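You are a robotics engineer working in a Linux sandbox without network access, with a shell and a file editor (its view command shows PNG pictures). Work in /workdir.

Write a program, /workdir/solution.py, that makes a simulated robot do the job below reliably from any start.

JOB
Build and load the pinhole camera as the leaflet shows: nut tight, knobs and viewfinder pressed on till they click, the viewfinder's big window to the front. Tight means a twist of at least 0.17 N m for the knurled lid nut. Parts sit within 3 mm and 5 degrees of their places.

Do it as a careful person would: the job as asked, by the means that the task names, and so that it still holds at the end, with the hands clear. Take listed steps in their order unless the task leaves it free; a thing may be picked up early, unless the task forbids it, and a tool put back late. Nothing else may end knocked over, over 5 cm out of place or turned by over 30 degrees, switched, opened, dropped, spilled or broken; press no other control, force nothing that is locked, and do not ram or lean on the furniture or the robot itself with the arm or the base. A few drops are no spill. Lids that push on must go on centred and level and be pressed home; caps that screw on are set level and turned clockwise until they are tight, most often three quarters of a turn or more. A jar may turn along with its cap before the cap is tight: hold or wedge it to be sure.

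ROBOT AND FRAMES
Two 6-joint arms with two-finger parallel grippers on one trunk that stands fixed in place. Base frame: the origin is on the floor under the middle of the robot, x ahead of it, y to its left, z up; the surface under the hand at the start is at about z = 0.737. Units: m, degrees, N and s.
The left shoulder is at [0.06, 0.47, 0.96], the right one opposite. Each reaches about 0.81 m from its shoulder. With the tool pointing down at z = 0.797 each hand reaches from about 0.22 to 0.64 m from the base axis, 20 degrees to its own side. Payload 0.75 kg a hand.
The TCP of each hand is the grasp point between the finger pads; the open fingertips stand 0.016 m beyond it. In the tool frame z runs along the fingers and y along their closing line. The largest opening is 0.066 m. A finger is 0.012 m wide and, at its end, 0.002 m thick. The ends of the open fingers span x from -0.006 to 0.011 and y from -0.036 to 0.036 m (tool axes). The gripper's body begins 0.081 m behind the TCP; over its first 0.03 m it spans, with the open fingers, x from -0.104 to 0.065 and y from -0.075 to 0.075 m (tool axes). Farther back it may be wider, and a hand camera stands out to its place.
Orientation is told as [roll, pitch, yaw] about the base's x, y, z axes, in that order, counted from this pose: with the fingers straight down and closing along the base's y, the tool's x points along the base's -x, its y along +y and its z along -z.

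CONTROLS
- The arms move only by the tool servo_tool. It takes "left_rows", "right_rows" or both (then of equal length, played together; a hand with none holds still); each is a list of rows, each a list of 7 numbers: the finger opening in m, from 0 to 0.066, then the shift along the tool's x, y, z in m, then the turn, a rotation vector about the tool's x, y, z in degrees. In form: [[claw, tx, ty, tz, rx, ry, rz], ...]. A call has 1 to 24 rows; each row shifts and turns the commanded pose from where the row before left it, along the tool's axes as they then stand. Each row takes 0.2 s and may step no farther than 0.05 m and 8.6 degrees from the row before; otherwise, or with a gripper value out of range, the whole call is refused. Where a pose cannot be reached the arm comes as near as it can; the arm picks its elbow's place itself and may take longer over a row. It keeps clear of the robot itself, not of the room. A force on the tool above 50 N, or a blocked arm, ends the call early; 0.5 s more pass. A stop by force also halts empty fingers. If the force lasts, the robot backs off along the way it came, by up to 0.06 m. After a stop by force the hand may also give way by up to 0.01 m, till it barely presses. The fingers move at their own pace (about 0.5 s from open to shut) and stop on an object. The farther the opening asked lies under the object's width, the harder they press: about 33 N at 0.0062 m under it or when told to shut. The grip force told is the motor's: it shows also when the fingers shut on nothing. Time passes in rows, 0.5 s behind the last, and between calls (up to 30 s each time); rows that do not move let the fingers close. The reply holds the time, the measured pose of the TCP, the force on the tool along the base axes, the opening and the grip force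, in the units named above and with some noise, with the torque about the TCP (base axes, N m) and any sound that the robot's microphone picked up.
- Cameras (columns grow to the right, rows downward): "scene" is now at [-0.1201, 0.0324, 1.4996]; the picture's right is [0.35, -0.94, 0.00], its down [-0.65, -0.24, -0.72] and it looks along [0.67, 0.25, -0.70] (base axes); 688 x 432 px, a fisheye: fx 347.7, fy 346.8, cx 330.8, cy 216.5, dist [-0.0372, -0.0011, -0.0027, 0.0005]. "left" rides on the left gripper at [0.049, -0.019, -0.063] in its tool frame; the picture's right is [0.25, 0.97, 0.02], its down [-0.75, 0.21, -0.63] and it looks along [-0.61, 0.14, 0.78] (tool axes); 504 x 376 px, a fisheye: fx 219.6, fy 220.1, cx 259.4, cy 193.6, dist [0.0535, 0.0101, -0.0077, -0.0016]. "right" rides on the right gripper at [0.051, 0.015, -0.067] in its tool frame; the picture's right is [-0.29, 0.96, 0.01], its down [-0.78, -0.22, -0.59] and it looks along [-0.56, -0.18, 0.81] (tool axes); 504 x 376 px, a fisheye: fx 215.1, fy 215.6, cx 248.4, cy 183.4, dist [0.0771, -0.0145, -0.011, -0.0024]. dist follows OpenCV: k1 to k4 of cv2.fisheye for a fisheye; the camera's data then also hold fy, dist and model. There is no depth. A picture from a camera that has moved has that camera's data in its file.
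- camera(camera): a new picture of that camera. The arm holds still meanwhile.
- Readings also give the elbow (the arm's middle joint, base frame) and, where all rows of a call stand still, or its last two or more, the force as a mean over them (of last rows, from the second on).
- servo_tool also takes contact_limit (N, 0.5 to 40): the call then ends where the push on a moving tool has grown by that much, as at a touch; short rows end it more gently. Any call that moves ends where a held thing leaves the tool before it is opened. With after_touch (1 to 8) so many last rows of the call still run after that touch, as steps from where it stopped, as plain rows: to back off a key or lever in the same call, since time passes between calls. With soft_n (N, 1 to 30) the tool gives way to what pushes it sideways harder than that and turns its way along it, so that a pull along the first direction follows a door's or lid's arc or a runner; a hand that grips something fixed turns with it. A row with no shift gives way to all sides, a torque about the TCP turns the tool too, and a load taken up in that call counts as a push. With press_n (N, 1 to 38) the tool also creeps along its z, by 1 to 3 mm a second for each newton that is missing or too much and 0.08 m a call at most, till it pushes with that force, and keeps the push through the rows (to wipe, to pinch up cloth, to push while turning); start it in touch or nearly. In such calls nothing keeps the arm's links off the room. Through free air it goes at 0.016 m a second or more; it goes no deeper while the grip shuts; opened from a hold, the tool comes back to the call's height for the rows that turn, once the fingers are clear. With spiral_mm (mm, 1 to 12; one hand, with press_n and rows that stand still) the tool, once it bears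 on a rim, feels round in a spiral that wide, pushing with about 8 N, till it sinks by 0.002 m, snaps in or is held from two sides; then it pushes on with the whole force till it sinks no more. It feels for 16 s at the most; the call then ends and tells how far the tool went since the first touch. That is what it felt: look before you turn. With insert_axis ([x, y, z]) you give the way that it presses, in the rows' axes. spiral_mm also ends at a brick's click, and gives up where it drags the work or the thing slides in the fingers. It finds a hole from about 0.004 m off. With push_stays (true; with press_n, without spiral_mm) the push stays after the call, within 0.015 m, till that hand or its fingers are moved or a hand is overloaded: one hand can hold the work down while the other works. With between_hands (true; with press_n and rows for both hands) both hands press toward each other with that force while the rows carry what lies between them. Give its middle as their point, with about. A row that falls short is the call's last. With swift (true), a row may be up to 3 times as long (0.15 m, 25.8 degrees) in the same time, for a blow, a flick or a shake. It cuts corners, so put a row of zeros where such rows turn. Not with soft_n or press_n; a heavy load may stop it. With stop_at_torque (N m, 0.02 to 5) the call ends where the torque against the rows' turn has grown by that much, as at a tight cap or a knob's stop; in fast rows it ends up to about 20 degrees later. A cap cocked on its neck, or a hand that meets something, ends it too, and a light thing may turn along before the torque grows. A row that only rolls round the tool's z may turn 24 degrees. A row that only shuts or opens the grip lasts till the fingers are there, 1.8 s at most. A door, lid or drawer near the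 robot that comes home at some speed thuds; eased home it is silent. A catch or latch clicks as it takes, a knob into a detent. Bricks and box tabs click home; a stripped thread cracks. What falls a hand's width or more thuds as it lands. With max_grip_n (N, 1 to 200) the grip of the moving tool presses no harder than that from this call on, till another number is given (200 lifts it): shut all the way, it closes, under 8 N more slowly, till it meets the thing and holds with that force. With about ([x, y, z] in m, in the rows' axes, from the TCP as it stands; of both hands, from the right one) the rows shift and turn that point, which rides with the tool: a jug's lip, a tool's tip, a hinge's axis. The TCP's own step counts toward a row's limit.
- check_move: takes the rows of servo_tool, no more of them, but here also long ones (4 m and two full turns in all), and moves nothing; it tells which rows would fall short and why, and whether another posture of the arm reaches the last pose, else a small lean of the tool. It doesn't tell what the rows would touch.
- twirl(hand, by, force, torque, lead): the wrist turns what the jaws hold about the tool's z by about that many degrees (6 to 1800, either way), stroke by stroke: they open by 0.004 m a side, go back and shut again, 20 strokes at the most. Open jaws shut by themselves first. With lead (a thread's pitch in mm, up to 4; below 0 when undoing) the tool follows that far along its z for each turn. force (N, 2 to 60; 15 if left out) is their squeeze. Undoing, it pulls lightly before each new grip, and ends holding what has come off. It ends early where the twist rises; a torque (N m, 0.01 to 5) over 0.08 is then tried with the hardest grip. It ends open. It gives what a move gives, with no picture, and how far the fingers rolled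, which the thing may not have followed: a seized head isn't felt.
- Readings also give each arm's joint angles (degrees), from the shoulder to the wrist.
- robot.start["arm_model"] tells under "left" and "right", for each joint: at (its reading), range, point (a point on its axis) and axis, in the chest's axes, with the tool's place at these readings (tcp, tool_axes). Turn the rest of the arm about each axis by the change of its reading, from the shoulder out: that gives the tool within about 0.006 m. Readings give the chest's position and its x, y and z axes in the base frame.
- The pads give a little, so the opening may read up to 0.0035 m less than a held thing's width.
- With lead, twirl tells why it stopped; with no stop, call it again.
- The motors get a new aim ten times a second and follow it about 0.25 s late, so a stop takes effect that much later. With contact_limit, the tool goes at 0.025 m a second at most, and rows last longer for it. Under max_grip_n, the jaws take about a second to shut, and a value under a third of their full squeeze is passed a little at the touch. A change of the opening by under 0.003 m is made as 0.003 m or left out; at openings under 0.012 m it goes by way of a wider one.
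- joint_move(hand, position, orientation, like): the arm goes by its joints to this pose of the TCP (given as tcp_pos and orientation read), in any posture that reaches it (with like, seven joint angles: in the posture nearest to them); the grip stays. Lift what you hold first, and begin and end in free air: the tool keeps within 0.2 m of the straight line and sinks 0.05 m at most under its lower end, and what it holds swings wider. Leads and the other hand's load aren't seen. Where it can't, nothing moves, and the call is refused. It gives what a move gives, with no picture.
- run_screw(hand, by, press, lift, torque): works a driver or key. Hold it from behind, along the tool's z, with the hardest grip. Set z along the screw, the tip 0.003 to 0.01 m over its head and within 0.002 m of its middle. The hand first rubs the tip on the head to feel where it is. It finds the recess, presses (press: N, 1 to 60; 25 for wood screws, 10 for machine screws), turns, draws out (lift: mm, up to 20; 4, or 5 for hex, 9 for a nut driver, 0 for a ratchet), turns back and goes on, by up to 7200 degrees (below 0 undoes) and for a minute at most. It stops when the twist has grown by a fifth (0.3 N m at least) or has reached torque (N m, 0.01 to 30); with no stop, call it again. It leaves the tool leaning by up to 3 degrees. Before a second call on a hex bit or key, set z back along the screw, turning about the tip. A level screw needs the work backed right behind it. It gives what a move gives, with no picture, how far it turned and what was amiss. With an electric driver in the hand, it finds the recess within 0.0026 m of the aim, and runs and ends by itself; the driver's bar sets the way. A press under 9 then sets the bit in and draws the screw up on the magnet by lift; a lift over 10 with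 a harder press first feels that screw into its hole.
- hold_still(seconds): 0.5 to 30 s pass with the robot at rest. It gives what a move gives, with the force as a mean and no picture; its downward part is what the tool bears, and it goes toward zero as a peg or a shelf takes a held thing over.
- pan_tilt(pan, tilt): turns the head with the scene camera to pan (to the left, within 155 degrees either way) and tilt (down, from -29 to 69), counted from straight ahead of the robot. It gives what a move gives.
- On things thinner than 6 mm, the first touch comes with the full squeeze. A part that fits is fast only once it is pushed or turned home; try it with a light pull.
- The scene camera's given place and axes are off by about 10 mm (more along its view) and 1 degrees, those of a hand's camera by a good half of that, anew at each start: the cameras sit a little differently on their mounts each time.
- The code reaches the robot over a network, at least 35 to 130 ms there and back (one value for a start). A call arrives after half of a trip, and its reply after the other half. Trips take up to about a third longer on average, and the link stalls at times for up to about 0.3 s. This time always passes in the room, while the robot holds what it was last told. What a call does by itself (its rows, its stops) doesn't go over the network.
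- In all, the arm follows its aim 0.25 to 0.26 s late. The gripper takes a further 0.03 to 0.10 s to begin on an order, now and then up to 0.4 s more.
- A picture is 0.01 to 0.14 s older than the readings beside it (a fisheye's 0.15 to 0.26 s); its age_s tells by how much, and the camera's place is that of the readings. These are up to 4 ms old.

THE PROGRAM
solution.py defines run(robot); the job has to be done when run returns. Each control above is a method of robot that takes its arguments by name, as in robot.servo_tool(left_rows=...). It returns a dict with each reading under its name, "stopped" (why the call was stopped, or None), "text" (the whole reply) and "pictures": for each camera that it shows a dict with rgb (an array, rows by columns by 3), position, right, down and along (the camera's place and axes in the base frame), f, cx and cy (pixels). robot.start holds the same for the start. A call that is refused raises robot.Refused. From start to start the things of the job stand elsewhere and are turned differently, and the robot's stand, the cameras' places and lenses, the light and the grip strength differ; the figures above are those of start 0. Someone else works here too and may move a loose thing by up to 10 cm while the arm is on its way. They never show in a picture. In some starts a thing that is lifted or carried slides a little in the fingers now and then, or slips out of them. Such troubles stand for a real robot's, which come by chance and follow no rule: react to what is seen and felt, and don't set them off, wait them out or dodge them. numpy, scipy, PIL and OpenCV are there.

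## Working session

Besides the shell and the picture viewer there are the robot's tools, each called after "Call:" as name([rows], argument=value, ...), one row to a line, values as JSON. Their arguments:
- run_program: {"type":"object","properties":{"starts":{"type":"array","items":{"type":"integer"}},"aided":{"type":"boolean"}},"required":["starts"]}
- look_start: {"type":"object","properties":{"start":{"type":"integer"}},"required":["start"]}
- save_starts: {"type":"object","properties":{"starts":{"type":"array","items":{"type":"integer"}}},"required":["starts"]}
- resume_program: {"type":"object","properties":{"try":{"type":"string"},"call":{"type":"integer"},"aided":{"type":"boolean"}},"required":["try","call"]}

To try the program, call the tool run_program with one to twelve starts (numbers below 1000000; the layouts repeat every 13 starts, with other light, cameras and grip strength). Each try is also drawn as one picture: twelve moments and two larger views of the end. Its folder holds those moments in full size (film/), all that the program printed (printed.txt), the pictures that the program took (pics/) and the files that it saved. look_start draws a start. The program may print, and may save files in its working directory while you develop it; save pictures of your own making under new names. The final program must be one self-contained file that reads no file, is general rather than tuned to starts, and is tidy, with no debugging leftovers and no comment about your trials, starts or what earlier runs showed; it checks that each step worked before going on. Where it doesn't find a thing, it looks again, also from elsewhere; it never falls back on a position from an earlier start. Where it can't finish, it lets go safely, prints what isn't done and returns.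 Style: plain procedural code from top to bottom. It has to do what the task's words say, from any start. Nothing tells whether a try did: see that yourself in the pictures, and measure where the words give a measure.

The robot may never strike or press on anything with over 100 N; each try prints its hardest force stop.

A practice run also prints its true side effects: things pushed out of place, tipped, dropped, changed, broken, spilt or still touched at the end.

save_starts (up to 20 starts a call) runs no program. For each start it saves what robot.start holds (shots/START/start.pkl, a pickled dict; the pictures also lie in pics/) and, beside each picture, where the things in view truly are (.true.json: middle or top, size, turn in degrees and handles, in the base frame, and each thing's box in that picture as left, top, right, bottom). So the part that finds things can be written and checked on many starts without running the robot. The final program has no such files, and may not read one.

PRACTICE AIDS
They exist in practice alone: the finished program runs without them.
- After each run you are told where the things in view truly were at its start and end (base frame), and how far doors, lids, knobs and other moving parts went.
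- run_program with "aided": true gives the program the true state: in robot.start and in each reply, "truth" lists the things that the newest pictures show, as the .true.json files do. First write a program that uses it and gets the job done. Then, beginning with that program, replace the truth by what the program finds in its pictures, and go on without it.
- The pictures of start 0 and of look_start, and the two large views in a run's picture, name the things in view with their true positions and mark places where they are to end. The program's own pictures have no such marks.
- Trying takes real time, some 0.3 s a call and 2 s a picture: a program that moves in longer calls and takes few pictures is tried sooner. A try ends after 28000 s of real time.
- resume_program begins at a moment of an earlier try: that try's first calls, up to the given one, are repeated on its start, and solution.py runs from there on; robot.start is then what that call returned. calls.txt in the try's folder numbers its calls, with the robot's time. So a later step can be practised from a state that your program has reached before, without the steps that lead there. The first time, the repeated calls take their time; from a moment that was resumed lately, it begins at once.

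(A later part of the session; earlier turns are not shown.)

```bash
cd /workdir && cat src/g_find.py src/gg_survey.py
```

```text
# ---------------------------------------------------------------- recognising things in pictures

UPRIGHT, UPSIDE_DOWN = np.eye(4), turn(X * np.pi)
ON_FRONT, ON_BACK, ON_LEFT, ON_RIGHT = (turn(axis * np.pi / 2) for axis in (X, -X, Y, -Y))
RESTS = {       # how each thing may lie on the table, the likeliest way first
    "body": [UPRIGHT, ON_BACK, ON_FRONT], "slide holder": [UPRIGHT], "knob holder": [UPRIGHT], "lid": [UPRIGHT],
    "film": [UPRIGHT, ON_FRONT], "spool": [UPRIGHT, ON_FRONT], "nut": [UPRIGHT, ON_FRONT],
    "knob": [UPSIDE_DOWN, ON_FRONT, turn(X * 64 * DEG)], "second knob": [UPSIDE_DOWN, ON_FRONT, turn(X * 64 * DEG)],
    "finder": [UPRIGHT, ON_LEFT, ON_RIGHT, UPSIDE_DOWN, ON_FRONT, ON_BACK],
    "mask": [ON_BACK], "plate": [ON_BACK], "shutter": [ON_BACK, turn(X * 84.5 * DEG)],
}
ROUND = ("film", "spool", "nut", "knob", "second knob")
SLIDES = ("mask", "plate", "shutter")
REELS = ("film", "spool")
KNOBS = ("knob", "second knob")
NESTS = {       # what each holder may hold, and where (mm)
    "slide holder": (SLIDES, [(0, -44, 4), (0, 0, 4), (0, 44, 4)]), "knob holder": (KNOBS, [(-22.3, 0, 4), (22.3, 0, 4)]),
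}
LEAFLET_INK = [(-0.17, 0.685, 0.29, 0.025, 0.45), (-0.34, 0.065, 0.1, 0.035, 0.3), (-0.06, 0.12, 0.11, 0.07, 0.6), (0.3, 0.12, 0.165, 0.06, 0.5)]
LEAFLET_INK += [(-0.355 + 0.24 * (k % 4), 0.515 - 0.215 * (k // 4), 0.09, 0.055, ink)   # middle and half size in widths, darkness
                for k, ink in enumerate((0.7, 0.4, 0.4, 0.4, 0.4, 0.4, 0.25, 0.3))]
LEAFLET_LEAN = turn(-X * 30 * DEG)


def find_leaflet(job, views):
    """Place the leaflet, which the arms must keep off, by the pattern of its pictures."""
    u, v = np.mgrid[-0.48:0.49:0.04, 0.015:0.72:0.04].reshape(2, -1)
    ink = sum(dark * np.clip(0.5 + np.minimum(a - np.abs(u - x), b - np.abs(v - y)) / 0.04, 0, 1) for x, y, a, b, dark in LEAFLET_INK)
    board = apply(LEAFLET_LEAN, np.column_stack([u, 0 * u, v]))
    darkness = []
    for view in views:
        light = cv2.GaussianBlur(view["image"].min(2), (0, 0), 2.5) + 0.05
        darkness.append(1 - light / cv2.blur(ndimage.maximum_filter(light, 35), (35, 35)))

    def likeness(guesses):
        x, y, yaw, width = guesses.T[..., None]
        flat = x + 1j * y + np.exp(1j * yaw) * width * (board[:, 0] + 1j * board[:, 1])
        points = np.stack([flat.real, flat.imag, job["table"] + width * board[:, 2]], -1)
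        total = 0
        for view, dark in zip(views, darkness):
            pixels = project(view, points)
            seen = np.minimum(sample(dark, pixels), 0.6) - ink.mean()
            total += np.sum(sample(view["free"], pixels) * seen * (ink - ink.mean()), 1) * (0.3 if view["camera"] == "scene" else 1)
        return total

    spread = np.array([0.015, 0.015, 5 * DEG, 0.015])
    guesses = job["dice"].uniform((0.6, -0.3, -130 * DEG, 0.37), (0.95, 0.3, -50 * DEG, 0.47), (8000, 4))
    if "leaflet" in job["places"]:
        guesses = job["leaflet"] + job["dice"].normal(size=(800, 4)) * spread
    for shrink in (1, 0.6, 0.35, 0.2, 0.1):
        best = guesses[np.argsort(-likeness(guesses))[:int(40 * shrink)]]
        guesses = np.repeat(best, 25, 0) + job["dice"].normal(size=(25 * len(best), 4)) * spread * shrink
    job["leaflet"] = x, y, yaw, _ = best[0]
    job["places"]["leaflet"] = shift(x, y, job["table"]) @ turn(Z * yaw) @ LEAFLET_LEAN
    set_scale(job, job["scale"])


def tones(colours):
    """Brightness and two colour ratios, as logarithms."""
    logs = np.log(np.maximum(colours, 0) + 0.06)
    return np.stack([logs.mean(-1), logs[..., 0] - logs[..., 1], logs[..., 1] - logs[..., 2]], -1)


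def standing_out(view):
    """For each pixel, from 0 to 1: how surely it is other than the bare table, and how sharp an edge runs through it."""
    if "stands_out" not in view:
        tone = tones(cv2.GaussianBlur(view["image"], (0, 0), 1.0))
        bare = (view["free"] > 0) & (np.abs(tone) < (0.7, 0.08, 0.08)).all(2)
        for _ in range(3):
            sums = cv2.GaussianBlur(np.dstack([tone * bare[..., None], bare]).astype(np.float32), (0, 0), 16)
            ground = sums[..., :3] / (sums[..., 3:] + 1e-4)
            differs = np.linalg.norm((tone - ground) / (0.2, 0.08, 0.08), axis=2)
            bare &= tone[..., 0] > ground[..., 0] - 0.08
        slope = np.hypot(*np.gradient(tone[..., 0] - cv2.GaussianBlur(tone[..., 0], (0, 0), 3)))
        sharp = slope / max(3.5 * np.median(slope[bare]), 0.01) - 1
        view["stands_out"] = np.clip([1.25 * (differs - 0.6), 2 * sharp], 0, 1).astype(np.float32)
    return view["stands_out"]


def filled_in(image, radius):
    """An image with its dark patches of up to a radius (in pixels) filled."""
    return cv2.morphologyEx(image, cv2.MORPH_CLOSE, cv2.getStructuringElement(cv2.MORPH_ELLIPSE, (int(radius) * 2 + 1,) * 2))


def patch_gains(job, view, name, point, cell, count):
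    """For a square of a view round a point: its rays, and per paint how much better it explains them than what is known."""
    eye = view["pose"][:3, 3]
    across = unit(np.cross(point - eye, view["pose"][:3, 1]))
    steps = np.arange(-count, count + 1)[:, None] * cell
    points = point + steps * across + steps[:, None] * unit(np.cross(point - eye, across))
    pixels = project(view, points)
    alike = np.exp(-0.5 * np.sum(((tones(sample(view["image"], pixels)) - tones(COLOURS)[:, None, None]) / TONE_SPREADS[:, None, None]) ** 2, -1))
    light = sample(view["image"], pixels).mean(2) + 0.02
    alike[BLACK] = np.maximum(alike[BLACK], light < 0.16)
    thing, sharp = (sample(layer, pixels) for layer in standing_out(view))
    gains = thing * (1.1 + alike) - 1
    gains[CHROME] = filled_in(sharp, 0.008 / cell) * 1.4 * alike[CHROME] - 0.6                  # chrome shows by its edges
    gains[BLACK] = np.minimum(gains[BLACK], 2.6 - 3.3 * light / filled_in(light, 0.02 / cell))   # a wide shade is not black
    depth, paint, _ = (a.reshape(thing.shape) for a in cast_all(view, surroundings(job, name), pixels.reshape(-1, 2)))
    gains = np.where(np.isfinite(depth), alike - np.take_along_axis(alike, paint[None], 0) - 0.2, gains)
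    in_sight = sample(view["free"], pixels) * (depth > length(point - eye) - 0.01)
    return unit(points - eye), (gains * in_sight * cell ** 2).astype(np.float32)


def colour_fit(job, views, name, pose):
    """The area (m2) of the pictures that a thing at a pose explains by its colours, less the area that speaks against it."""
    shape, total = job["shapes"][name], 0.0
    for view in views:
        ways, gains = patch_gains(job, view, name, apply(pose, shape["middle"]), shape["radius"] / 45, 45)
        paint = cast(shape, apply(inv(pose), view["pose"][:3, 3]), ways.reshape(-1, 3) @ pose[:3, :3])[1].reshape(1, 91, 91)
        total += float(np.sum(np.take_along_axis(gains, paint, 0) * (paint >= 0)))
    return total


def colour_matches(job, view, name, rest, spot, spread):
    """For each heading, the place near a spot where a thing that rests one way best explains a view, as (area, pose), best first."""
    shape, eye = job["shapes"][name], view["pose"][:3, 3]
    rest = rest @ shift(-shape["middle"])
    point = np.append(spot[:2], job["table"] - apply(rest, shape["edge_points"])[:, 2].min() + shape["low"][2])
    spare = int(spread / shape["radius"] * 18) + 1
    ways, gains = patch_gains(job, view, name, point, shape["radius"] / 18, 18 + spare)
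    matches = []
    for yaw in range(0, 360, 360 if name in ROUND and abs(rest[2, 2]) > 0.9 else 12):
        pose = shift(point) @ turn(Z * yaw * DEG) @ rest
        paint = cast(shape, apply(inv(pose), eye), ways[spare:-spare, spare:-spare].reshape(-1, 3) @ pose[:3, :3])[1].reshape(37, 37)
        areas = sum(cv2.matchTemplate(gains[k], (paint == k).astype(np.float32), cv2.TM_CCORR) for k in {0, *paint[paint >= 0]})
        row, column = np.unravel_index(areas.argmax(), areas.shape)
        way = ways[row + 18, column + 18]
        matches.append((float(areas.max()), shift(eye + way * (point[2] - eye[2]) / way[2] - point) @ pose))
    return sorted(matches, key=lambda match: -match[0])


def spun(pose, angle):
    """A pose turned about the upright through its origin."""
    return moved(pose, np.append(0 * X, angle * Z))


def fit_resting(job, views, name, pose, spread=4):
    """Fit the outline of a thing that rests at about a pose. Adds the area that its colours explain."""
    tilt = 1.5 if name in SLIDES else 0.1
    found = refit(job, views, name, pose, freedom(pose, (spread, spread, 0.3), (tilt, tilt, 2 * spread)), 0.65, 3)
    return {**found, "area": colour_fit(job, views, name, found["pose"]) / len(views)}


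def merit(found):
    return max(found["area"], 0.0) * found["share"] * (found["share"] > SEEN)


def is_possible(job, name, pose):
    """Whether a thing at a pose would keep out of the table and the other things."""
    skin = part_skin(job, name, pose)
    return min(skin[:, 2].min() - job["table"], clearance(job, skin, (name, "leaflet"))) > -6 * MM


def recognise(job, view, names, spot, spread):
    """Which of some things lies near a spot in a view, and at what pose. None if no one's outline is there."""
    matches = []
    for name in names:
        for rank, rest in enumerate(RESTS[name]):
            area, pose = colour_matches(job, view, name, rest, spot, spread)[0]
            matches.append((area, 0.7 if rank or name in SLIDES else 1.0, name, rest, pose))
    most, best = 80 * MM ** 2, None
    for area, odds, name, rest, pose in sorted(matches, key=lambda match: -match[0] * match[1])[:10]:
        if area * odds > most:
            closer = colour_matches(job, view, name, rest, apply(pose, job["shapes"][name]["middle"]), 8 * MM)
            for _, pose in closer[:20 if name == "finder" else 5]:
                found = fit_resting(job, [view], name, pose)
                if odds * merit(found) > most and is_possible(job, name, found["pose"]):
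                    most, best = odds * merit(found), {**found, "name": name}
    return best


def surface_points(shape):
    """Points spread evenly over a shape's faces (counted from its middle), their outward directions and their paints."""
    grid, found = np.mgrid[-1:1:90j, -1:1:90j].reshape(2, -1).T * shape["radius"], []
    for out in np.vstack([np.eye(3), -np.eye(3)]):
        ways = unit(grid @ np.array([np.roll(out, 1), np.roll(out, 2)]) - 10 * out)
        depth, paint = cast(shape, shape["middle"] + 10 * out, ways)
        found.append(np.column_stack([10 * out + ways * depth[:, None], 0 * ways + out, paint])[paint >= 0])
    found = np.random.default_rng(0).permutation(np.vstack(found))[:300]
    return found[:, :3], found[:, 3:6], found[:, 6].astype(int)


def turned_over(job, name, pose, axis):
    """A thing's pose after half a turn about one of its own axes through its middle."""
    middle = job["shapes"][name]["middle"] * (1, 0, 1) if name != "lid" else job["scale"] * LID / 2 * MM * Z
    return pose @ shift(middle) @ turn(axis * np.pi) @ shift(-middle)


def likely_poses(job, views, name, spot, spread):
    """Poses near a spot, at any tilt and height, at which a thing best explains the colours of several views."""
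    shape, dice = job["shapes"][name], job["dice"]
    points, normals, paints = surface_points(shape)
    cell = (spread + shape["radius"] + 0.02) / 100
    patches = [(view["pose"][:3, 3], *patch_gains(job, view, name, spot, cell, 100)) for view in views]
    places, turns, broods = spot + dice.uniform((-1, -1, -0.3), (1, 1, 0.7), (8000, 3)) * spread, Rotation.random(8000, dice), 8000
    for blur, keep in zip(shape["radius"] * np.geomspace(0.2, 0.015, 16), np.geomspace(150, 8, 16).astype(int)):
        axes = turns.as_matrix().transpose(0, 2, 1)
        spots, facings, scores = points @ axes, normals @ axes, 0
        places[:, 2] = np.maximum(places[:, 2], job["table"] - 2 * MM - spots[..., 2].min(1))
        for eye, ways, gains in patches:
            seen = (spots + places[:, None] - eye) @ unit([ways[-1, 100] - ways[0, 100], ways[100, -1] - ways[100, 0], ways[100, 100]]).T
            cells = np.clip(seen[..., :2] / seen[..., 2:] * length(spot - eye) / cell + 100.5, 0, 200).astype(int)
            soft = ndimage.gaussian_filter(ndimage.maximum_filter(gains, (1, *[int(blur / cell) + 1] * 2)), (0, blur / cell / 2, blur / cell / 2))
            scores += np.sum(soft[paints, cells[..., 0], cells[..., 1]] * np.maximum(facings @ unit(eye - places)[..., None], 0)[..., 0], 1)
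        best = np.arange(broods) * (len(scores) // broods) + scores.reshape(broods, -1).argmax(1)
        best = best[np.argsort(-scores[best])[:keep]]
        poses = [frame(*axes[k], places[k]) @ shift(-shape["middle"]) for k in best]
        steps = dice.normal(size=(20 * keep, 6)) * blur * (np.arange(20 * keep) % 20 > 0)[:, None]
        places, turns, broods = places[best.repeat(20)] + steps[:, :3], Rotation.from_rotvec(1.5 * steps[:, 3:] / shape["radius"]) * turns[best.repeat(20)], keep
    return poses


def recognise_fallen(job, views, names, spot, spread, resting):
    """Which of some things shows near a spot in several views, however it lies or leans, and at what pose. None if none does.

    A resting pose that one of the views gave is kept unless another pose fits clearly better."""
    fits = [(1.2, resting["name"], fit_resting(job, views, resting["name"], resting["pose"]))] if resting else []
    for name in names:
        for pose in likely_poses(job, views, name, spot, spread):
            for start in (turned_over(job, name, pose, axis) for axis in (0 * X, X, Y, Z)[:4 if name in ("shutter", "lid") else 1]):
                found = refit(job, views, name, start, freedom(start, (3, 3, 3), (6, 6, 6), job["shapes"][name]["middle"]), 0.65, 2)
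                if found["share"] > SURE and is_possible(job, name, found["pose"]):
                    fits.append((1.0, name, {**found, "area": colour_fit(job, views, name, found["pose"]) / len(views)}))
    fits = [(odds * merit(found) * found["share"], {**found, "name": name}) for odds, name, found in fits if merit(found) > 60 * MM ** 2]
    return max(fits, key=lambda fit: fit[0], default=(0, None))[1]
# ---------------------------------------------------------------- searching the table

FIRST_LOOKS = ((0, 60, 0.26), (60, 60, 0.22), (30, 40, 0.23), (-60, 45, 0.22), (120, 65, 0.2), (-120, 65, 0.2))   # side, slope, distance
CLOSE_LOOKS = ((0, 70, 0.19), (100, 70, 0.16), (-100, 70, 0.16), (-10, 30, 0.2), (70, 30, 0.17))
SWEEP = ((0.48, 0.34), (0.7, 0.38), (0.66, 0.12), (0.46, 0.08))


def missing(job):
    held = [job[hand]["holds"] for hand in HANDS]
    return [name for name in RESTS if name not in (*job["places"], *job["fitted"], *held)]


def unexplained(job, views, height=8 * MM):
    """Spots where all views show something that is not known yet, as (point, size) pairs, the likeliest first."""
    grid = np.mgrid[0.24:0.86:0.003, -0.58:0.58:0.003]
    points = np.dstack([*grid, np.full(grid[0].shape, job["table"] + height)])
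    looks, finds = 0, 0
    for view in views:
        pixels = project(view, points)
        known = np.isfinite(cast_all(view, surroundings(job, None), pixels.reshape(-1, 2))[0]).reshape(grid[0].shape)
        in_sight = ndimage.binary_erosion((sample(view["free"], pixels) > 0.99) & ~known, iterations=3, border_value=1)
        in_sight &= unit(view["pose"][:3, 3] - points)[..., 2] > 0.55
        thing, sharp = (sample(layer, pixels) > 0.5 for layer in standing_out(view))
        coloured = np.abs(tones(sample(view["image"], pixels))[..., 1:]).sum(2) > 0.2
        outlined = ndimage.binary_closing(sharp & in_sight, iterations=4)
        looks, finds = looks + in_sight, finds + (ndimage.binary_dilation(outlined | thing & coloured) & in_sight)
    blobs, count = ndimage.label(ndimage.binary_opening(finds > 0.72 * looks))
    spots = []
    for blob in (blobs == number for number in range(1, count + 1)):
        if blob.sum() >= 14:
            weight = blob.sum() * min(1, looks[blob].mean() / 3) * (1 if blob[1:-1, 1:-1].sum() == blob.sum() else 0.005)
            spots.append((weight, points[blob][cv2.GaussianBlur(blob * 1.0, (0, 0), 8)[blob].argmax()], 0.003 * np.sqrt(blob.sum())))
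    return [spot[1:] for spot in sorted(spots, key=lambda spot: -spot[0])]


def body_from_afar(job, view):
    """The likeliest pose of the body anywhere on the table, by its colours and its outline. None if nothing is like it."""
    fits = [(0.0, None)]
    for spot in np.mgrid[0.36:0.7:0.15, -0.375:0.4:0.15].reshape(2, -1).T:
        for area, pose in colour_matches(job, view, "body", UPRIGHT, spot, 0.08)[:3]:
            if area > 0.002 and in_work_area(apply(pose, job["shapes"]["body"]["edge_points"])).all():
                found = fit_edges([view], job["shapes"]["body"], pose, freedom(pose, (10, 10, 10), (1, 1, 8)), reaches=(5, 3, 2))
                fits.append((area * found["share"] ** 2, pose))
    note("body from afar", sorted(round(fit[0] * 1e4) for fit in fits)[::-1])
    return max(fits, key=lambda fit: fit[0])[1]


def spot_body(job, pan):
    """Place the leaflet and the body roughly, from the head's camera. Gives whether something like the body shows."""
    take_reading(job, job["robot"].pan_tilt(pan=pan, tilt=45))
    job.update(places={}, sightings=[], overview=snap(job, "scene"))
    find_leaflet(job, [job["overview"]])
    body = body_from_afar(job, job["overview"])
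    if body is not None:
        job["places"]["body"] = body
    return body is not None


def seek_body(job, view):
    """The best fit of the body to a view whose camera may still be some way off its believed place."""
    body, shape = job["places"]["body"], job["shapes"]["body"]
    starts = [body] + [pose for _, pose in colour_matches(job, view, "body", UPRIGHT, body[:3, 3], 0.11)[:3]]
    best = {"share": 0.0}
    for attempt in range(24):
        start = shift(job["dice"].normal(size=3) * 8 * MM * (attempt >= 4)) @ starts[attempt % 4]
        for pose in (start, spun(start, np.pi)):
            found = fit_edges([view], shape, pose, np.diag([0.02] * 3 + [0.1] * 3), reaches=(24, 16, 10, 5, 3, 2)[2 * (attempt == 0):])
            best = max(best, found, key=lambda fit: fit["share"] * (fit.get("count", 0) > 120))
        if best["share"] > 0.72:
            break
    return best


def study_body(job, looks):
    """Look at the body from several sides with each hand, and calibrate by that. Gives whether all sightings agree."""
    job["stand"] += 1
    views, misfit = [], np.inf
    for hand in nearest_first(job["places"]["body"][:3, 3]):
        make_way(job, hand)
        for side, slope, distance in looks:
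            point = apply(job["places"]["body"], 0.055 * Z)
            view = look_at(job, hand, point, distance, slope * DEG, heading(point - SHOULDER[hand]) + side * DEG, ("body",), 0.03)
            found = seek_body(job, view) if view else {"share": 0}
            if found["share"] > 0.55:
                note_body(job, view, found)
                misfit = calibrate(job)
                views = [{**v, "pose": tool_pose(job, v["camera"], v["q"]) @ job[v["camera"]]["mount"]} for v in views + [view]]
                if missing(job):
                    find_leaflet(job, [job["overview"], *views])
            note("  body", hand, found["share"], misfit, job["scale"], job["table"] / MM, job["places"]["body"][:2, 3] / MM, heading(job["places"]["body"][:, 0]) / DEG)
    if misfit < 2.5 and all(sum(view["camera"] == hand for view in views) >= 3 for hand in HANDS):
        return True
    job["sightings"] = [sighting for sighting in job["sightings"] if sighting["stand"] != job["stand"]]
    return False


def look_near(job, point, distance, slope, axis=None, ignore=()):
    """Look at a point with the nearer hand, or else the other; if an axis (a heading) is given, along it from either end."""
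    for hand in nearest_first(point):
        outward = heading(point - SHOULDER[hand])
        make_way(job, hand)
        view = look_at(job, hand, point, distance, slope, None if axis is None else outward + wrap(2 * (axis - outward)) / 2, ignore, 0.012)
        if view:
            return view
    return None


def see_into(job, holder):
    """Find which of the missing parts stand in a holder."""
    names = [name for name in NESTS[holder][0] if name in missing(job)]
    pose = job["places"][holder]
    side = job["dice"].choice((-30, 30)) * DEG
    view = names and look_near(job, apply(pose, 0.03 * Z), 0.19, 58 * DEG, heading(pose[:, 1]) + side, (holder, *NESTS[holder][0]))
    if view and update_holder(job, [view], holder):
        fill_nests(job, view, holder, names)
    elif view:
        forget(job, holder)


def fill_nests(job, view, holder, names):
    """Match parts to the free nests of a holder, by how their outlines and colours fit a view."""
    nests = [job["places"][holder] @ shift(np.array(nest) * job["scale"] * MM) for nest in NESTS[holder][1]]
    nests = [nest for nest in nests if clearance(job, np.append(apply(nest, 0.012 * Z), 0)[None], (holder,)) > 0.012]
    scores, poses = np.zeros((len(names), len(nests))), {}
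    for row, column in np.ndindex(scores.shape):
        for way in range(1 + (names[row] == "shutter")):
            pose = nests[column] @ turn(Z * np.pi * way)
            found = fit_resting(job, [view], names[row], pose, 1.0)
            score = found["share"] + found["area"] / (1500 * MM ** 2)
            if score > max(0.55, scores[row, column]):
                scores[row, column], poses[row, column] = score, pose
    note("  nests", holder, names, scores.ravel() * 100)
    for row, column in zip(*linear_sum_assignment(scores, maximize=True)):
        if scores[row, column]:
            job["places"][names[row]] = poses[row, column]


def facing_evidence(job, view, name, pose):
    """From -1 to 1: how well the face that a view shows of the shutter or the viewfinder agrees with a pose.

    The shutter has a light boss on its front; the viewfinder has a dark eyehole on its back, and an even window on its front."""
    eye = apply(inv(pose), view["pose"][:3, 3])
    x, z = (np.mgrid[-8:8.1:0.5, 40:60:0.5] if name == "shutter" else np.mgrid[-5.5:5.6:0.5, 10.5:17.6:0.5]).reshape(2, -1)
    face = np.column_stack([x, 0 * x + np.sign(eye[1]) * (2 if name == "shutter" else 13), z]) * job["scale"] * MM
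    pixels = project(view, apply(pose, face))
    fingers = ndimage.map_coordinates(view["fingers"], pixels.T[::-1], order=0, cval=np.inf)
    nearest = np.minimum(cast_all(view, surroundings(job, name), pixels)[0], fingers)
    if sample(view["free"], pixels).min() < 0.5 or np.any(nearest < np.linalg.norm(face - eye, axis=1) - 0.01):
        return 0.0
    tone = tones(sample(cv2.GaussianBlur(view["image"], (0, 0), 0.8), pixels))
    squareness = min(1, 2 * abs(unit(eye - face.mean(0))[1])) ** 2
    if name == "shutter":
        return squareness * (eye[1] < 0) * np.clip((np.median(tone[:, 1]) - np.percentile(tone[:, 1], 3) - 0.22) / 0.12, -1, 1)
    return squareness * np.sign(eye[1]) / 2 * np.clip((np.percentile(tone[:, 0], 65) - np.percentile(tone[:, 0], 3) - 0.38) / 0.2, -1, 1)


def ways_round(job, name, pose):
    """The poses in which the shutter or the viewfinder would have about the same outline as in one pose, which comes first."""
    return [turned_over(job, name, pose, axis) for axis in (0 * X, Z, X, Y)[:4 if name == "shutter" and not holder_of(job, name) else 2]]


def check_way_round(job, name):
    """Look at the front or back of a part whose outline is the same both ways, and turn its known pose round if need be."""
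    pose = job["places"][name]
    evidence = np.array([20 * part_skin(job, name, way)[:, 2].min() for way in ways_round(job, name, pose)])
    for side, slope in job["dice"].uniform(-4, 4, (4, 2)) + ((10, 35), (-20, 45), (25, 25), (-5, 50)):
        view = look_near(job, apply(pose, job["shapes"][name]["high"] * 0.7 * Z), 0.15, slope * DEG, heading(pose[:, 1]) + side * DEG, (name,))
        found = view and refit(job, [view], name, pose, freedom(pose, (4, 4, 0.5), (0.1, 0.1, 1)))
        if found and found["share"] < SEEN and np.ptp(evidence) < 0.2:
            return forget(job, name)
        if found and found["share"] > SEEN:
            evidence += [facing_evidence(job, view, name, way) for way in ways_round(job, name, found["pose"])]
        note("  way round", name, evidence - evidence.min())
        if np.sum(evidence > evidence.max() - 1.3) == 1:
            break
    job["places"][name] = ways_round(job, name, pose)[evidence.argmax()]
    if np.ptp(evidence) > 0.8 or len(evidence) > 2:         # a shutter that lies on its boss is checked again in the hand
        job["either_way"].remove(name)


def holder_of(job, name):
    """The holder that a part stands in, or None."""
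    for holder, (names, _) in NESTS.items():
        if name in names and name in job["places"] and holder in job["places"]:
            if distance_to(job["shapes"][holder], job["places"][holder], job["places"][name][None, :3, 3])[0] < 0:
                return holder
    return None


def forget(job, name):
    """Take a thing that is no longer where it was as missing, along with the holder it stood in and all else in that."""
    holder = name if name in NESTS else holder_of(job, name)
    note("  forget", name, holder)
    for other in [name, holder] + [other for other in job["places"] if holder and holder_of(job, other) == holder]:
        if other in job["places"]:
            job["last_seen"][other] = job["places"].pop(other)[:3, 3]


def identify(job, spot, size, axis):
    """Look closely at a spot and place the missing thing that lies there. Gives its name or None, and the views taken.

    Unless it is surely seen standing on the table, a look from another side is added: it may have fallen and lean on something."""
    names, spread = missing(job), 0.02 + 0.3 * size
    view = look_near(job, spot, 0.17 + 0.5 * size, 60 * DEG, axis)
    views, found = [view], view and recognise(job, view, names, spot, spread)
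    plain = found and (found["name"] not in SEATS or found["name"] == "finder" or found["name"] not in SLIDES and found["share"] > SURE)
    if view and not plain and len(names) <= 3:
        views.append(look_near(job, spot, 0.17 + 0.3 * size, 50 * DEG, heading(spot - view["pose"][:3, 3]) + np.pi / 2))
        found = recognise_fallen(job, views, [name for name in names if name in SEATS], spot, spread, found) if views[1] else found
    note(" spot", spot / MM, size / MM, len(views), found and (found["name"], round(found["share"], 2), round(found["area"] * 1e6), round(float(found["pose"][2, 2]), 1)))
    if found:
        other_end_up = found["name"] in ("mask", "plate", "nut", *REELS) and found["pose"][2, 2] < 0
        job["places"][found["name"]] = turned_over(job, found["name"], found["pose"], X * other_end_up)
    return found and found["name"], [view for view in views if view]


def tops(job):
    """The tops of the things that a part may have fallen on, as (point, size) pairs."""
    return [(apply(job["places"][name], height * MM * Z), 2 * job["shapes"][name]["high"][:2].max())
            for name, height in (("slide holder", 24), ("knob holder", 26), ("lid", 16), ("body", 88)) if name in job["places"]]


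def remoteness(job, spot):
    """From 0 to 1.5: how far a spot lies from where the missing things were last."""
    return min(float(np.clip(length((spot - job["last_seen"].get(name, spot))[:2]) / 0.2 - 0.6, 0, 1.5)) for name in missing(job))


def survey(job):
    """Sweep the table with both hands' cameras, then take a close look at whatever is not known yet."""
    sought, views, tried = missing(job), [], []
    for hand in HANDS:
        rise(job, hand, max(0.0, job["table"] + 0.12 - tool_pose(job, hand)[2, 3]))
    job["unknown_height"] = UNKNOWN_HEIGHT
    for hand in sorted(HANDS, key=lambda hand: -np.abs(job[hand]["q"] - PARKED).max()):
        make_way(job, hand)
        for x, y in SWEEP + job["dice"].uniform(-0.02, 0.02, (len(SWEEP), 2)):
            views.append(look_at(job, hand, np.array([x, -SIDE[hand] * y, job["table"]]), 0.33, 62 * DEG, SIDE[hand] * 10 * DEG, ("body",), 0.03))
    views = [view for view in views if view]
    find_leaflet(job, [job["overview"], *views])
    for holder in set(NESTS) & set(job["places"]):
        see_into(job, holder)
    while missing(job) and len(tried) < 2 * len(sought) + 7:
        spots = unexplained(job, views)[:len(sought) + 4] + tops(job) * (len(sought) <= 3)
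        spots = [(sum(length(spot - other) < 0.02 for other in tried), spot, size) for spot, size in spots]
        visits, spot, size = min(spots, key=lambda option: option[0] + remoteness(job, option[1]), default=(3, None, 0))
        if visits > 2:
            break
        name, close_views = identify(job, spot, size, job["dice"].uniform(0, np.pi) if visits else None)
        if name in NESTS:
            see_into(job, name)
        views += close_views
        tried += [] if name in job["places"] else [spot]
    job["unknown_height"] = 0.0
    job["either_way"] |= {"shutter", "finder"} & set(sought)
    job["not_found"] = len(missing(job))
    note("survey", missing(job), against_truth(job))
```

```bash
cd /workdir && cat src/j_seat.py src/m_main.py
```

```text
# ---------------------------------------------------------------- guiding a held part into its seat

def body_in(job, view):
    """The body's pose as one view shows it, or None."""
    body = job["places"]["body"]
    found = refit(job, [view], "body", body, freedom(body, (3, 3, 2), (0.5, 0.5, 2), TOP * MM * Z))
    return found["pose"] if found["share"] > SEEN and found["count"] * found["share"] > 70 else None


def against_body(job, hand, views):
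    """Place the body by some views, and shift each view so that it agrees with that place. Needs two views that show it.

    If none of two or more does, the body is taken as missing."""
    before = job["places"]["body"]
    seen = [(view, body) for view in views if view for body in [body_in(job, view)] if body is not None]
    if not seen and sum(view is not None for view in views) > 1:
        forget(job, "body")
    if len(seen) < 2:
        return []
    weights = [10 if view["camera"] == hand else 1 for view, _ in seen]
    job["places"]["body"] = moved(before, np.average([gap(before, body) for _, body in seen], 0, weights))
    return [{**view, "pose": job["places"]["body"] @ inv(body) @ view["pose"]} for view, body in seen]


def sight(job, hand, point):
    """Measure how the held part lies against the body, in two pictures that the other hand takes from different sides."""
    arm, other = job[hand], OTHER[hand]
    outward = heading(point - SHOULDER[other])
    now = heading(point - apply(tool_pose(job, other), job[other]["mount"][:3, 3]))
    bearings = sorted((outward + SIDE[other] * side * DEG for side in (-10, 70)), key=lambda bearing: abs(wrap(bearing - now)))
    views = [snap(job, hand)] if arm["width"] > 0.012 else []
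    views += [look_at(job, other, point, 0.15, 30 * DEG, bearing, (), 0.016) for bearing in bearings]
    views = against_body(job, hand, views)
    if not views:
        note("  sight: too few views")
        return False
    tool = tool_pose(job, hand)
    pose = tool @ arm["held"]
    spin = 0.15 if arm["holds"] == "finder" else 1      # the pads square this small part better than a picture shows it
    steps = freedom(pose, (2, 2, 2), (2.5, 3, spin), apply(inv(arm["held"]), PAD), tool[:3, :3])
    fits = [refit(job, views, arm["holds"], pose, share * steps, 0.65, tries) for share, tries in ((0.3, 1), (1, 16))]
    found = max(fits, key=lambda fit: fit["share"] - 0.004 * length(np.linalg.solve(steps, gap(pose, fit["pose"]))) ** 2)
    note("  sight", len(views), found["share"], gap(arm["held"], inv(tool) @ found["pose"]) / UNITS)
    if found["share"] > SEEN:
        arm["held"] = inv(tool) @ found["pose"]
    return found["share"] > SEEN


def tool_for(job, hand, seat, height):
    """The tool pose that holds the part at a height over its seat."""
    return job["places"]["body"] @ shift(height * Z) @ seat @ inv(job[hand]["held"])


def rub(job, hand, goal, point, spread, depth, tries=10):
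    """Bear lightly on what is under a point of the tool and rub about till it has sunk by a depth. Gives whether it has."""
    sink(job, hand, landing(job, hand, goal, point)[0] + depth + 2.3 * MM)
    for attempt in range(tries + 1):
        height, miss, slopes = landing(job, hand, goal, point)
        note("   rub", height / MM, (miss / UNITS)[[0, 1, 5]], job[hand]["torques"][1])
        if height < -depth or attempt == tries:
            return height < -depth
        step = wrist_step(slopes, miss + job["dice"].uniform(-1.7, 1.7, 6) * spread * (1 + attempt / 10) * (1, 1, 0, 0, 0, 20))
        step += np.sign(step) * job["dice"].uniform(0.1 * DEG, 0.35 * DEG, 6)
        step[1] = -(height + depth + 2.3 * MM + 0.2 * MM * attempt) / slopes[2, 1]
        drive(job, hand, [job[hand]["q"] + step], joints=step != 0, free=False)


def feel_in(job, hand, goal, point, spread):
    """Land the held part on the mouth of its seat a few times till it drops in. Gives whether it did.

    A reel swivels in the fingers when its foot is dragged, so it is rubbed less."""
    rubs = 2 if job[hand]["holds"] in REELS else 8
    for number in range(3):
        aim = moved(goal, job["dice"].normal(size=6) * spread * min(0.4 + number, 2) * (1, 1, 0, 0, 0, 5))
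        settle(job, hand, aim, point, 0.5 * MM, 6 * MM, 3 * MM, 18)
        note("   hover", landing(job, hand, goal, point)[0] / MM, landing(job, hand, goal, point)[1] / UNITS)
        if rub(job, hand, aim, point, spread, 2.2 * MM, rubs):
            return True
        sink(job, hand, landing(job, hand, goal, point)[0] - 6 * MM)
    return False


def off_seat(job, hand, seat):
    """The step from its seat to where the held part is, in the body's axes."""
    return gap(seat, inv(job["places"]["body"]) @ tool_pose(job, hand) @ job[hand]["held"])


def clicked(job):
    """Whether the part in work has been heard to click home, and not to pop out since."""
    return max(job["sounds"].rfind("snap"), job["sounds"].rfind("click")) > job["sounds"].rfind("pop")


def enter(job, hand, seat):
    """Carry the held part to its seat, or lift it out of that, and get its foot in. Gives whether it is seen or heard to be in."""
    arm, name = job[hand], job[hand]["holds"]
    entries = np.array(SEATS[name][1]) * job["scale"] * MM
    mouth = apply(job["places"]["body"], seat[:3, 3] + (entries[0] + 0.008) * Z)
    job["sounds"] = ""
    for attempt in range(4):
        off = off_seat(job, hand, seat)
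        if length(off[:2]) < 0.015 and not rise(job, hand, entries[0] + 0.012 - off[2]) and name == "nut":
            return relax(job, hand)                     # its thread has caught already
        make_way(job, hand)
        if not travel(job, hand, angles_for(job, hand, tool_for(job, hand, seat, entries[0] + 0.014), 5 * DEG)) or not still_holds(job, hand):
            break
        settle(job, hand, tool_for(job, hand, seat, entries[0]), arm["held"][:3, 3], 3 * MM, 11 * MM, 4 * MM)
        if sight(job, hand, mouth):
            if best_seating(job, hand, name, grasp_of(job, hand), 5 * DEG)[1] is None:
                break
            settle(job, hand, tool_for(job, hand, seat, entries[0]), arm["held"][:3, 3], 2 * MM, 10 * MM, 4 * MM)
            if all(feel_in(job, hand, tool_for(job, hand, seat, entry), arm["held"][:3, 3], (0.3 + 0.2 * attempt) * MM) for entry in entries):
                sink(job, hand, off_seat(job, hand, seat)[2] - entries[-1] + 7 * MM)
                if name in PRESSED_ON and clicked(job) or seen_in(job, hand, seat, mouth, entries[-1]):
                    return True
        if "body" not in job["places"] or attempt == 3:
            forget(job, "body")
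            break
    return False


def seen_in(job, hand, seat, mouth, entry):
    """Whether a new look shows the held part in line with its seat and well below the height at which it enters."""
    sight(job, hand, mouth)
    if "body" not in job["places"] or not still_holds(job, hand):
        return False
    off = off_seat(job, hand, seat)
    note("  entered", off / UNITS, entry / MM)
    return length(off[:2]) < 4 * MM and length(off[3:5]) < 6 * DEG and off[2] < entry - min(3.5 * MM, 0.3 * entry)


def lower(job, hand, seat, height):
    """Slide the held part down to a height over its seat, rubbing where it sticks. Gives whether it got there."""
    start = off_seat(job, hand, seat)[2]
    for level in np.linspace(start, height, int(abs(start - height) / 0.011) + 2)[1:]:
        glide(job, hand, tool_for(job, hand, seat, level), 0.003, free=False)
        note("  lower", level / MM, off_seat(job, hand, seat) / UNITS, job[hand]["torques"][1])
        if off_seat(job, hand, seat)[2] > level + 5 * MM:
            if not rub(job, hand, tool_for(job, hand, seat, level + 5 * MM), job[hand]["held"][:3, 3], 0.5 * MM, 0):
                return False
    return True


def touch_top(job, hand, name, tool):
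    """Set the fingertips lightly on a part that was let go in its seat. Gives their pose if the part were just too high."""
    top = np.array(SEATS[name][0]) * job["scale"] * MM + (job["shapes"][name]["high"] + 3.5 * MM) * Z
    aside = 16 * MM * np.sign(apply(inv(job["places"]["body"]), SHOULDER[hand])[0]) * X * (name == "mask")
    lowest = PAD - 5 * MM * np.clip(6 * tool[2, 0], -1, 1) * X
    goal = shift(apply(job["places"]["body"], top + aside) - apply(tool, lowest)) @ tool
    glide(job, hand, shift(7 * MM * Z) @ goal, 0.004, free=False)
    settle(job, hand, goal, PAD, MM, 6 * MM, 4 * MM, 6)
    sink(job, hand, landing(job, hand, goal, PAD)[0] + 4 * MM)
    return goal


def tamp(job, hand, name, tool):
    """Push a part that was let go in its seat down with the fingertips. Gives by how much its top is felt to be too high."""
    set_claw(job, hand, 0 if name in SLIDES else 0.014)
    for leeway in (0, MM):
        goal = touch_top(job, hand, name, tool)
        if landing(job, hand, goal, PAD)[0] > leeway:
            rub(job, hand, goal, PAD, MM, -leeway, 6)
        proud = landing(job, hand, goal, PAD)[0] - leeway
        note("  tamp", proud / MM)
        rise(job, hand, 0.035)
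        if proud <= 0:
            break
    set_claw(job, hand, OPEN)
    return proud


def drop_in(job, hand, seat, drop):
    """Lower a slide or a reel that has entered, let it go just over its seat and see that it is down."""
    arm, name = job[hand], job[hand]["holds"]
    if not lower(job, hand, seat, drop + 2 * MM):
        return False
    tool = tool_for(job, hand, seat, drop)
    if name in REELS:
        settle(job, hand, tool, apply(arm["held"], job["shapes"][name]["high"] * Z), 0.5 * MM, MM, 2 * MM)
    let_go(job, hand, 0.04 - 0.5 * drop)
    update_place(job, [snap(job, hand)], "body")
    proud = tamp(job, hand, name, tool)
    if proud > 0:
        job["places"][name] = job["places"]["body"] @ shift((proud + 4.5 * MM) * Z) @ seat
    return proud <= 0


def lay_on(job, hand, seat):
    """Let the lid, once it has entered, down onto the rim, or the nut onto its thread, and leave it there."""
    height, tries = (6.5 * MM, 3) if job[hand]["holds"] == "nut" else (3.3 * MM, 10)
    if rub(job, hand, tool_for(job, hand, seat, height), job[hand]["held"][:3, 3], 0.5 * MM, 0, tries) or job[hand]["holds"] == "nut":
        let_go(job, hand)
    return not job[hand]["holds"]


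UNITS = np.repeat([MM, DEG], 3)
# ---------------------------------------------------------------- the job

def choose_work_spot(job):
    """Where to build the camera: between the arms, and off the holders, which have to stay where they are."""
    holders = np.vstack([np.zeros((1, 4))] + [part_skin(job, name, job["places"][name]) for name in NESTS if name in job["places"]])
    for x, y in sorted(np.mgrid[0:0.13:0.02, -0.1:0.11:0.02].reshape(2, -1).T, key=length):
        job["work_spot"] = shift(0.33 + x, y, job["table"]) @ turn(Z * -75 * DEG)
        if not at_work_spot(job, holders):
            break


def body_goals(job):
    """Where to take the body, best first: to the work spot, near it, or if it has fallen over, with its stud toward an arm."""
    body, spot = job["places"]["body"], job["work_spot"]
    goals = [shift(ahead * X) @ spun(spot, yaw * DEG) for ahead in (0, 0.06, 0.12) for yaw in (0, 45, -45, 180, 135, -135, 90, -90)]
    for hand in () if is_upright(job, "body") else HANDS:
        lying = spun(body, heading(SHOULDER[hand] - spot[:3, 3]) - heading(body[:, 2]))
        goals.append(shift((spot[:3, 3] - apply(lying, job["shapes"]["body"]["middle"])) * (1, 1, 0)) @ lying)
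    return goals


def bring_body(job):
    """Clear the work spot and stand the body on it, turning it in stages if need be. Gives whether it is there."""
    empty = [hand for hand in HANDS if not job[hand]["holds"]]
    for attempt in range(16):
        for hand in empty:
            free_hand(job, hand)
        if "body" in missing(job) or attempt and len(missing(job)) > job["not_found"]:
            survey(job)
        if "body" not in job["places"]:
            continue
        choose_work_spot(job)
        off = gap(job["places"]["body"], job["work_spot"])
        in_the_way = [name for name, pose in job["places"].items() if name in SEATS and at_work_spot(job, part_skin(job, name, pose))]
        plans = [(name, plan) for name in in_the_way for plan in [plan_grasp(job, name)] if plan]
        note("bring body", in_the_way, off / UNITS)
        if plans:
            move_part(job, *plans[0], plans[0][1]["hand"])
        elif length(off[:2]) < 0.02 and length(off[3:]) < 8 * DEG:
            return True
        else:
            move_to(job, "body", [goal for goal in body_goals(job) if not crowded(job, "body", goal)])
    return False


def has_body(job):
    """Whether the body is where it is believed to be, or can be found and brought back."""
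    return "body" in job["places"] or bring_body(job)


def get_ready(job):
    """Calibrate on the body, find all parts and bring the body between the arms."""
    for hand in HANDS:
        park(job, hand)
    if not any(spot_body(job, pan) and study_body(job, FIRST_LOOKS) for pan in (0, 12, -12)):
        return False
    survey(job)
    return any(bring_body(job) and study_body(job, CLOSE_LOOKS) for _ in range(3)) and bring_body(job)


def is_upright(job, name):
    up = job["places"][name][2, 2]
    return (abs(up) if name == "nut" else up) > 0.9


def suits(job, hand, name):
    """Whether a part's seat lies about as near to one arm as to the other, or nearer."""
    seat = apply(job["places"]["body"], np.array(SEATS[name][0]) * job["scale"] * MM)
    return length(seat - SHOULDER[hand]) < length(seat - SHOULDER[OTHER[hand]]) + 0.03


def bring_nearer(job, name):
    """Stand a part where it is easier to take or to see, or rake it that way."""
    plan = not holder_of(job, name) and plan_grasp(job, name)
    if plan:
        fitter = plan["hand"] if is_upright(job, name) else OTHER[plan["hand"]]
        return move_part(job, name, plan, plan["hand"] if suits(job, fitter, name) else OTHER[plan["hand"]])
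    if not holder_of(job, name) and distance_to(job["shapes"]["body"], job["places"]["body"], job["places"][name][None, :3, 3])[0] > 0:
        rake(job, name)
    return forget(job, name)


def fetch(job, name):
    """Take the next step toward holding a part in a grip that suits its seat."""
    if name in job["either_way"]:
        check_way_round(job, name)
        return name in job["either_way"] and name in job["places"] and bring_nearer(job, name)
    plan = plan_grasp(job, name, lambda hand, grasp: seating_cost(job, hand, name, grasp))
    if not plan and (holder_of(job, name) or not is_upright(job, name)):
        takes = {hand: top_grasps(job, OTHER[hand], name) for hand in HANDS}
        plan = plan_grasp(job, name, lambda hand, grasp: 0 if plan_meeting(job, hand, name, grasp, takes[hand])[0] < np.inf else np.inf)
    note("fetch", name, plan and (plan["hand"], round(float(plan["cost"]), 2), round(lean_of(job["places"][name] @ plan["pose"]) / DEG)))
    return pick(job, name, plan) if plan else bring_nearer(job, name)


def assign_knobs(job):
    """The knobs are alike: give one that must be passed across, to turn it over, the seat on the taking hand's side."""
    if all(name in job["places"] for name in KNOBS):
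        lying = [name for name in KNOBS if not is_upright(job, name)]
        if len(lying) == 1 and suits(job, nearest_first(job["places"][lying[0]][:3, 3])[0], lying[0]):
            job["places"].update(zip(KNOBS, [job["places"][name] for name in KNOBS[::-1]]))


def seat_part(job, hand):
    """Bring the held part home, or to the other hand if this grip doesn't suit. Gives whether it is home."""
    name = job[hand]["holds"]
    _, seat, drop = best_seating(job, hand, name, grasp_of(job, hand), 5 * DEG)
    note("seat", name, hand, seat is not None, drop)
    if seat is None:
        if not hand_over(job, hand):
            free_hand(job, hand)
        return False
    if not enter(job, hand, seat):
        return False
    park(job, OTHER[hand])
    if name in DROPPED_IN:
        return drop_in(job, hand, seat, drop)
    return press_on(job, hand, seat) if name in PRESSED_ON else lay_on(job, hand, seat)


def fit_part(job, name):
    """Find a part, take it and fit it, going back a step where one fails. Gives whether it is fitted."""
    assign_knobs(job)
    for _ in range(16):
        if not has_body(job):
            break
        for hand in HANDS:
            if job[hand]["holds"] and not still_holds(job, hand):
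                free_hand(job, hand)
        holding = [hand for hand in HANDS if job[hand]["holds"] == name]
        if not holding and name not in job["places"]:
            survey(job)
        elif not holding:
            fetch(job, name)
        elif seat_part(job, holding[0]):
            job["fitted"].append(name)
            set_scale(job, job["scale"])
            update_place(job, [snap(job, holding[0])], "body")
            note("FITTED", name, rel_truth(job, name))
            return True
    return False


def run(robot):
    job = new_job(robot)
    to_do = [f"fit the {name}" for name in SEATS]
    to_do.insert(to_do.index("fit the nut") + 1, "tighten the nut")
    try:
        for name in SEATS if get_ready(job) else ():
            if not fit_part(job, name):
                break
            to_do.remove(f"fit the {name}")
            if name == "nut":
                if not any(has_body(job) and tighten_nut(job, attempt) for attempt in range(4)):
                    break
                to_do.remove("tighten the nut")
    except robot.Refused as refusal:
        print("The robot refused a move:", refusal)
    for hand in HANDS:
        free_hand(job, hand)
        lay_down(job, hand)
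    for hand in HANDS * 2:
        park(job, hand)
    print("Not done: " + ", ".join(to_do) + "." if to_do else "The camera is built and loaded.")
```

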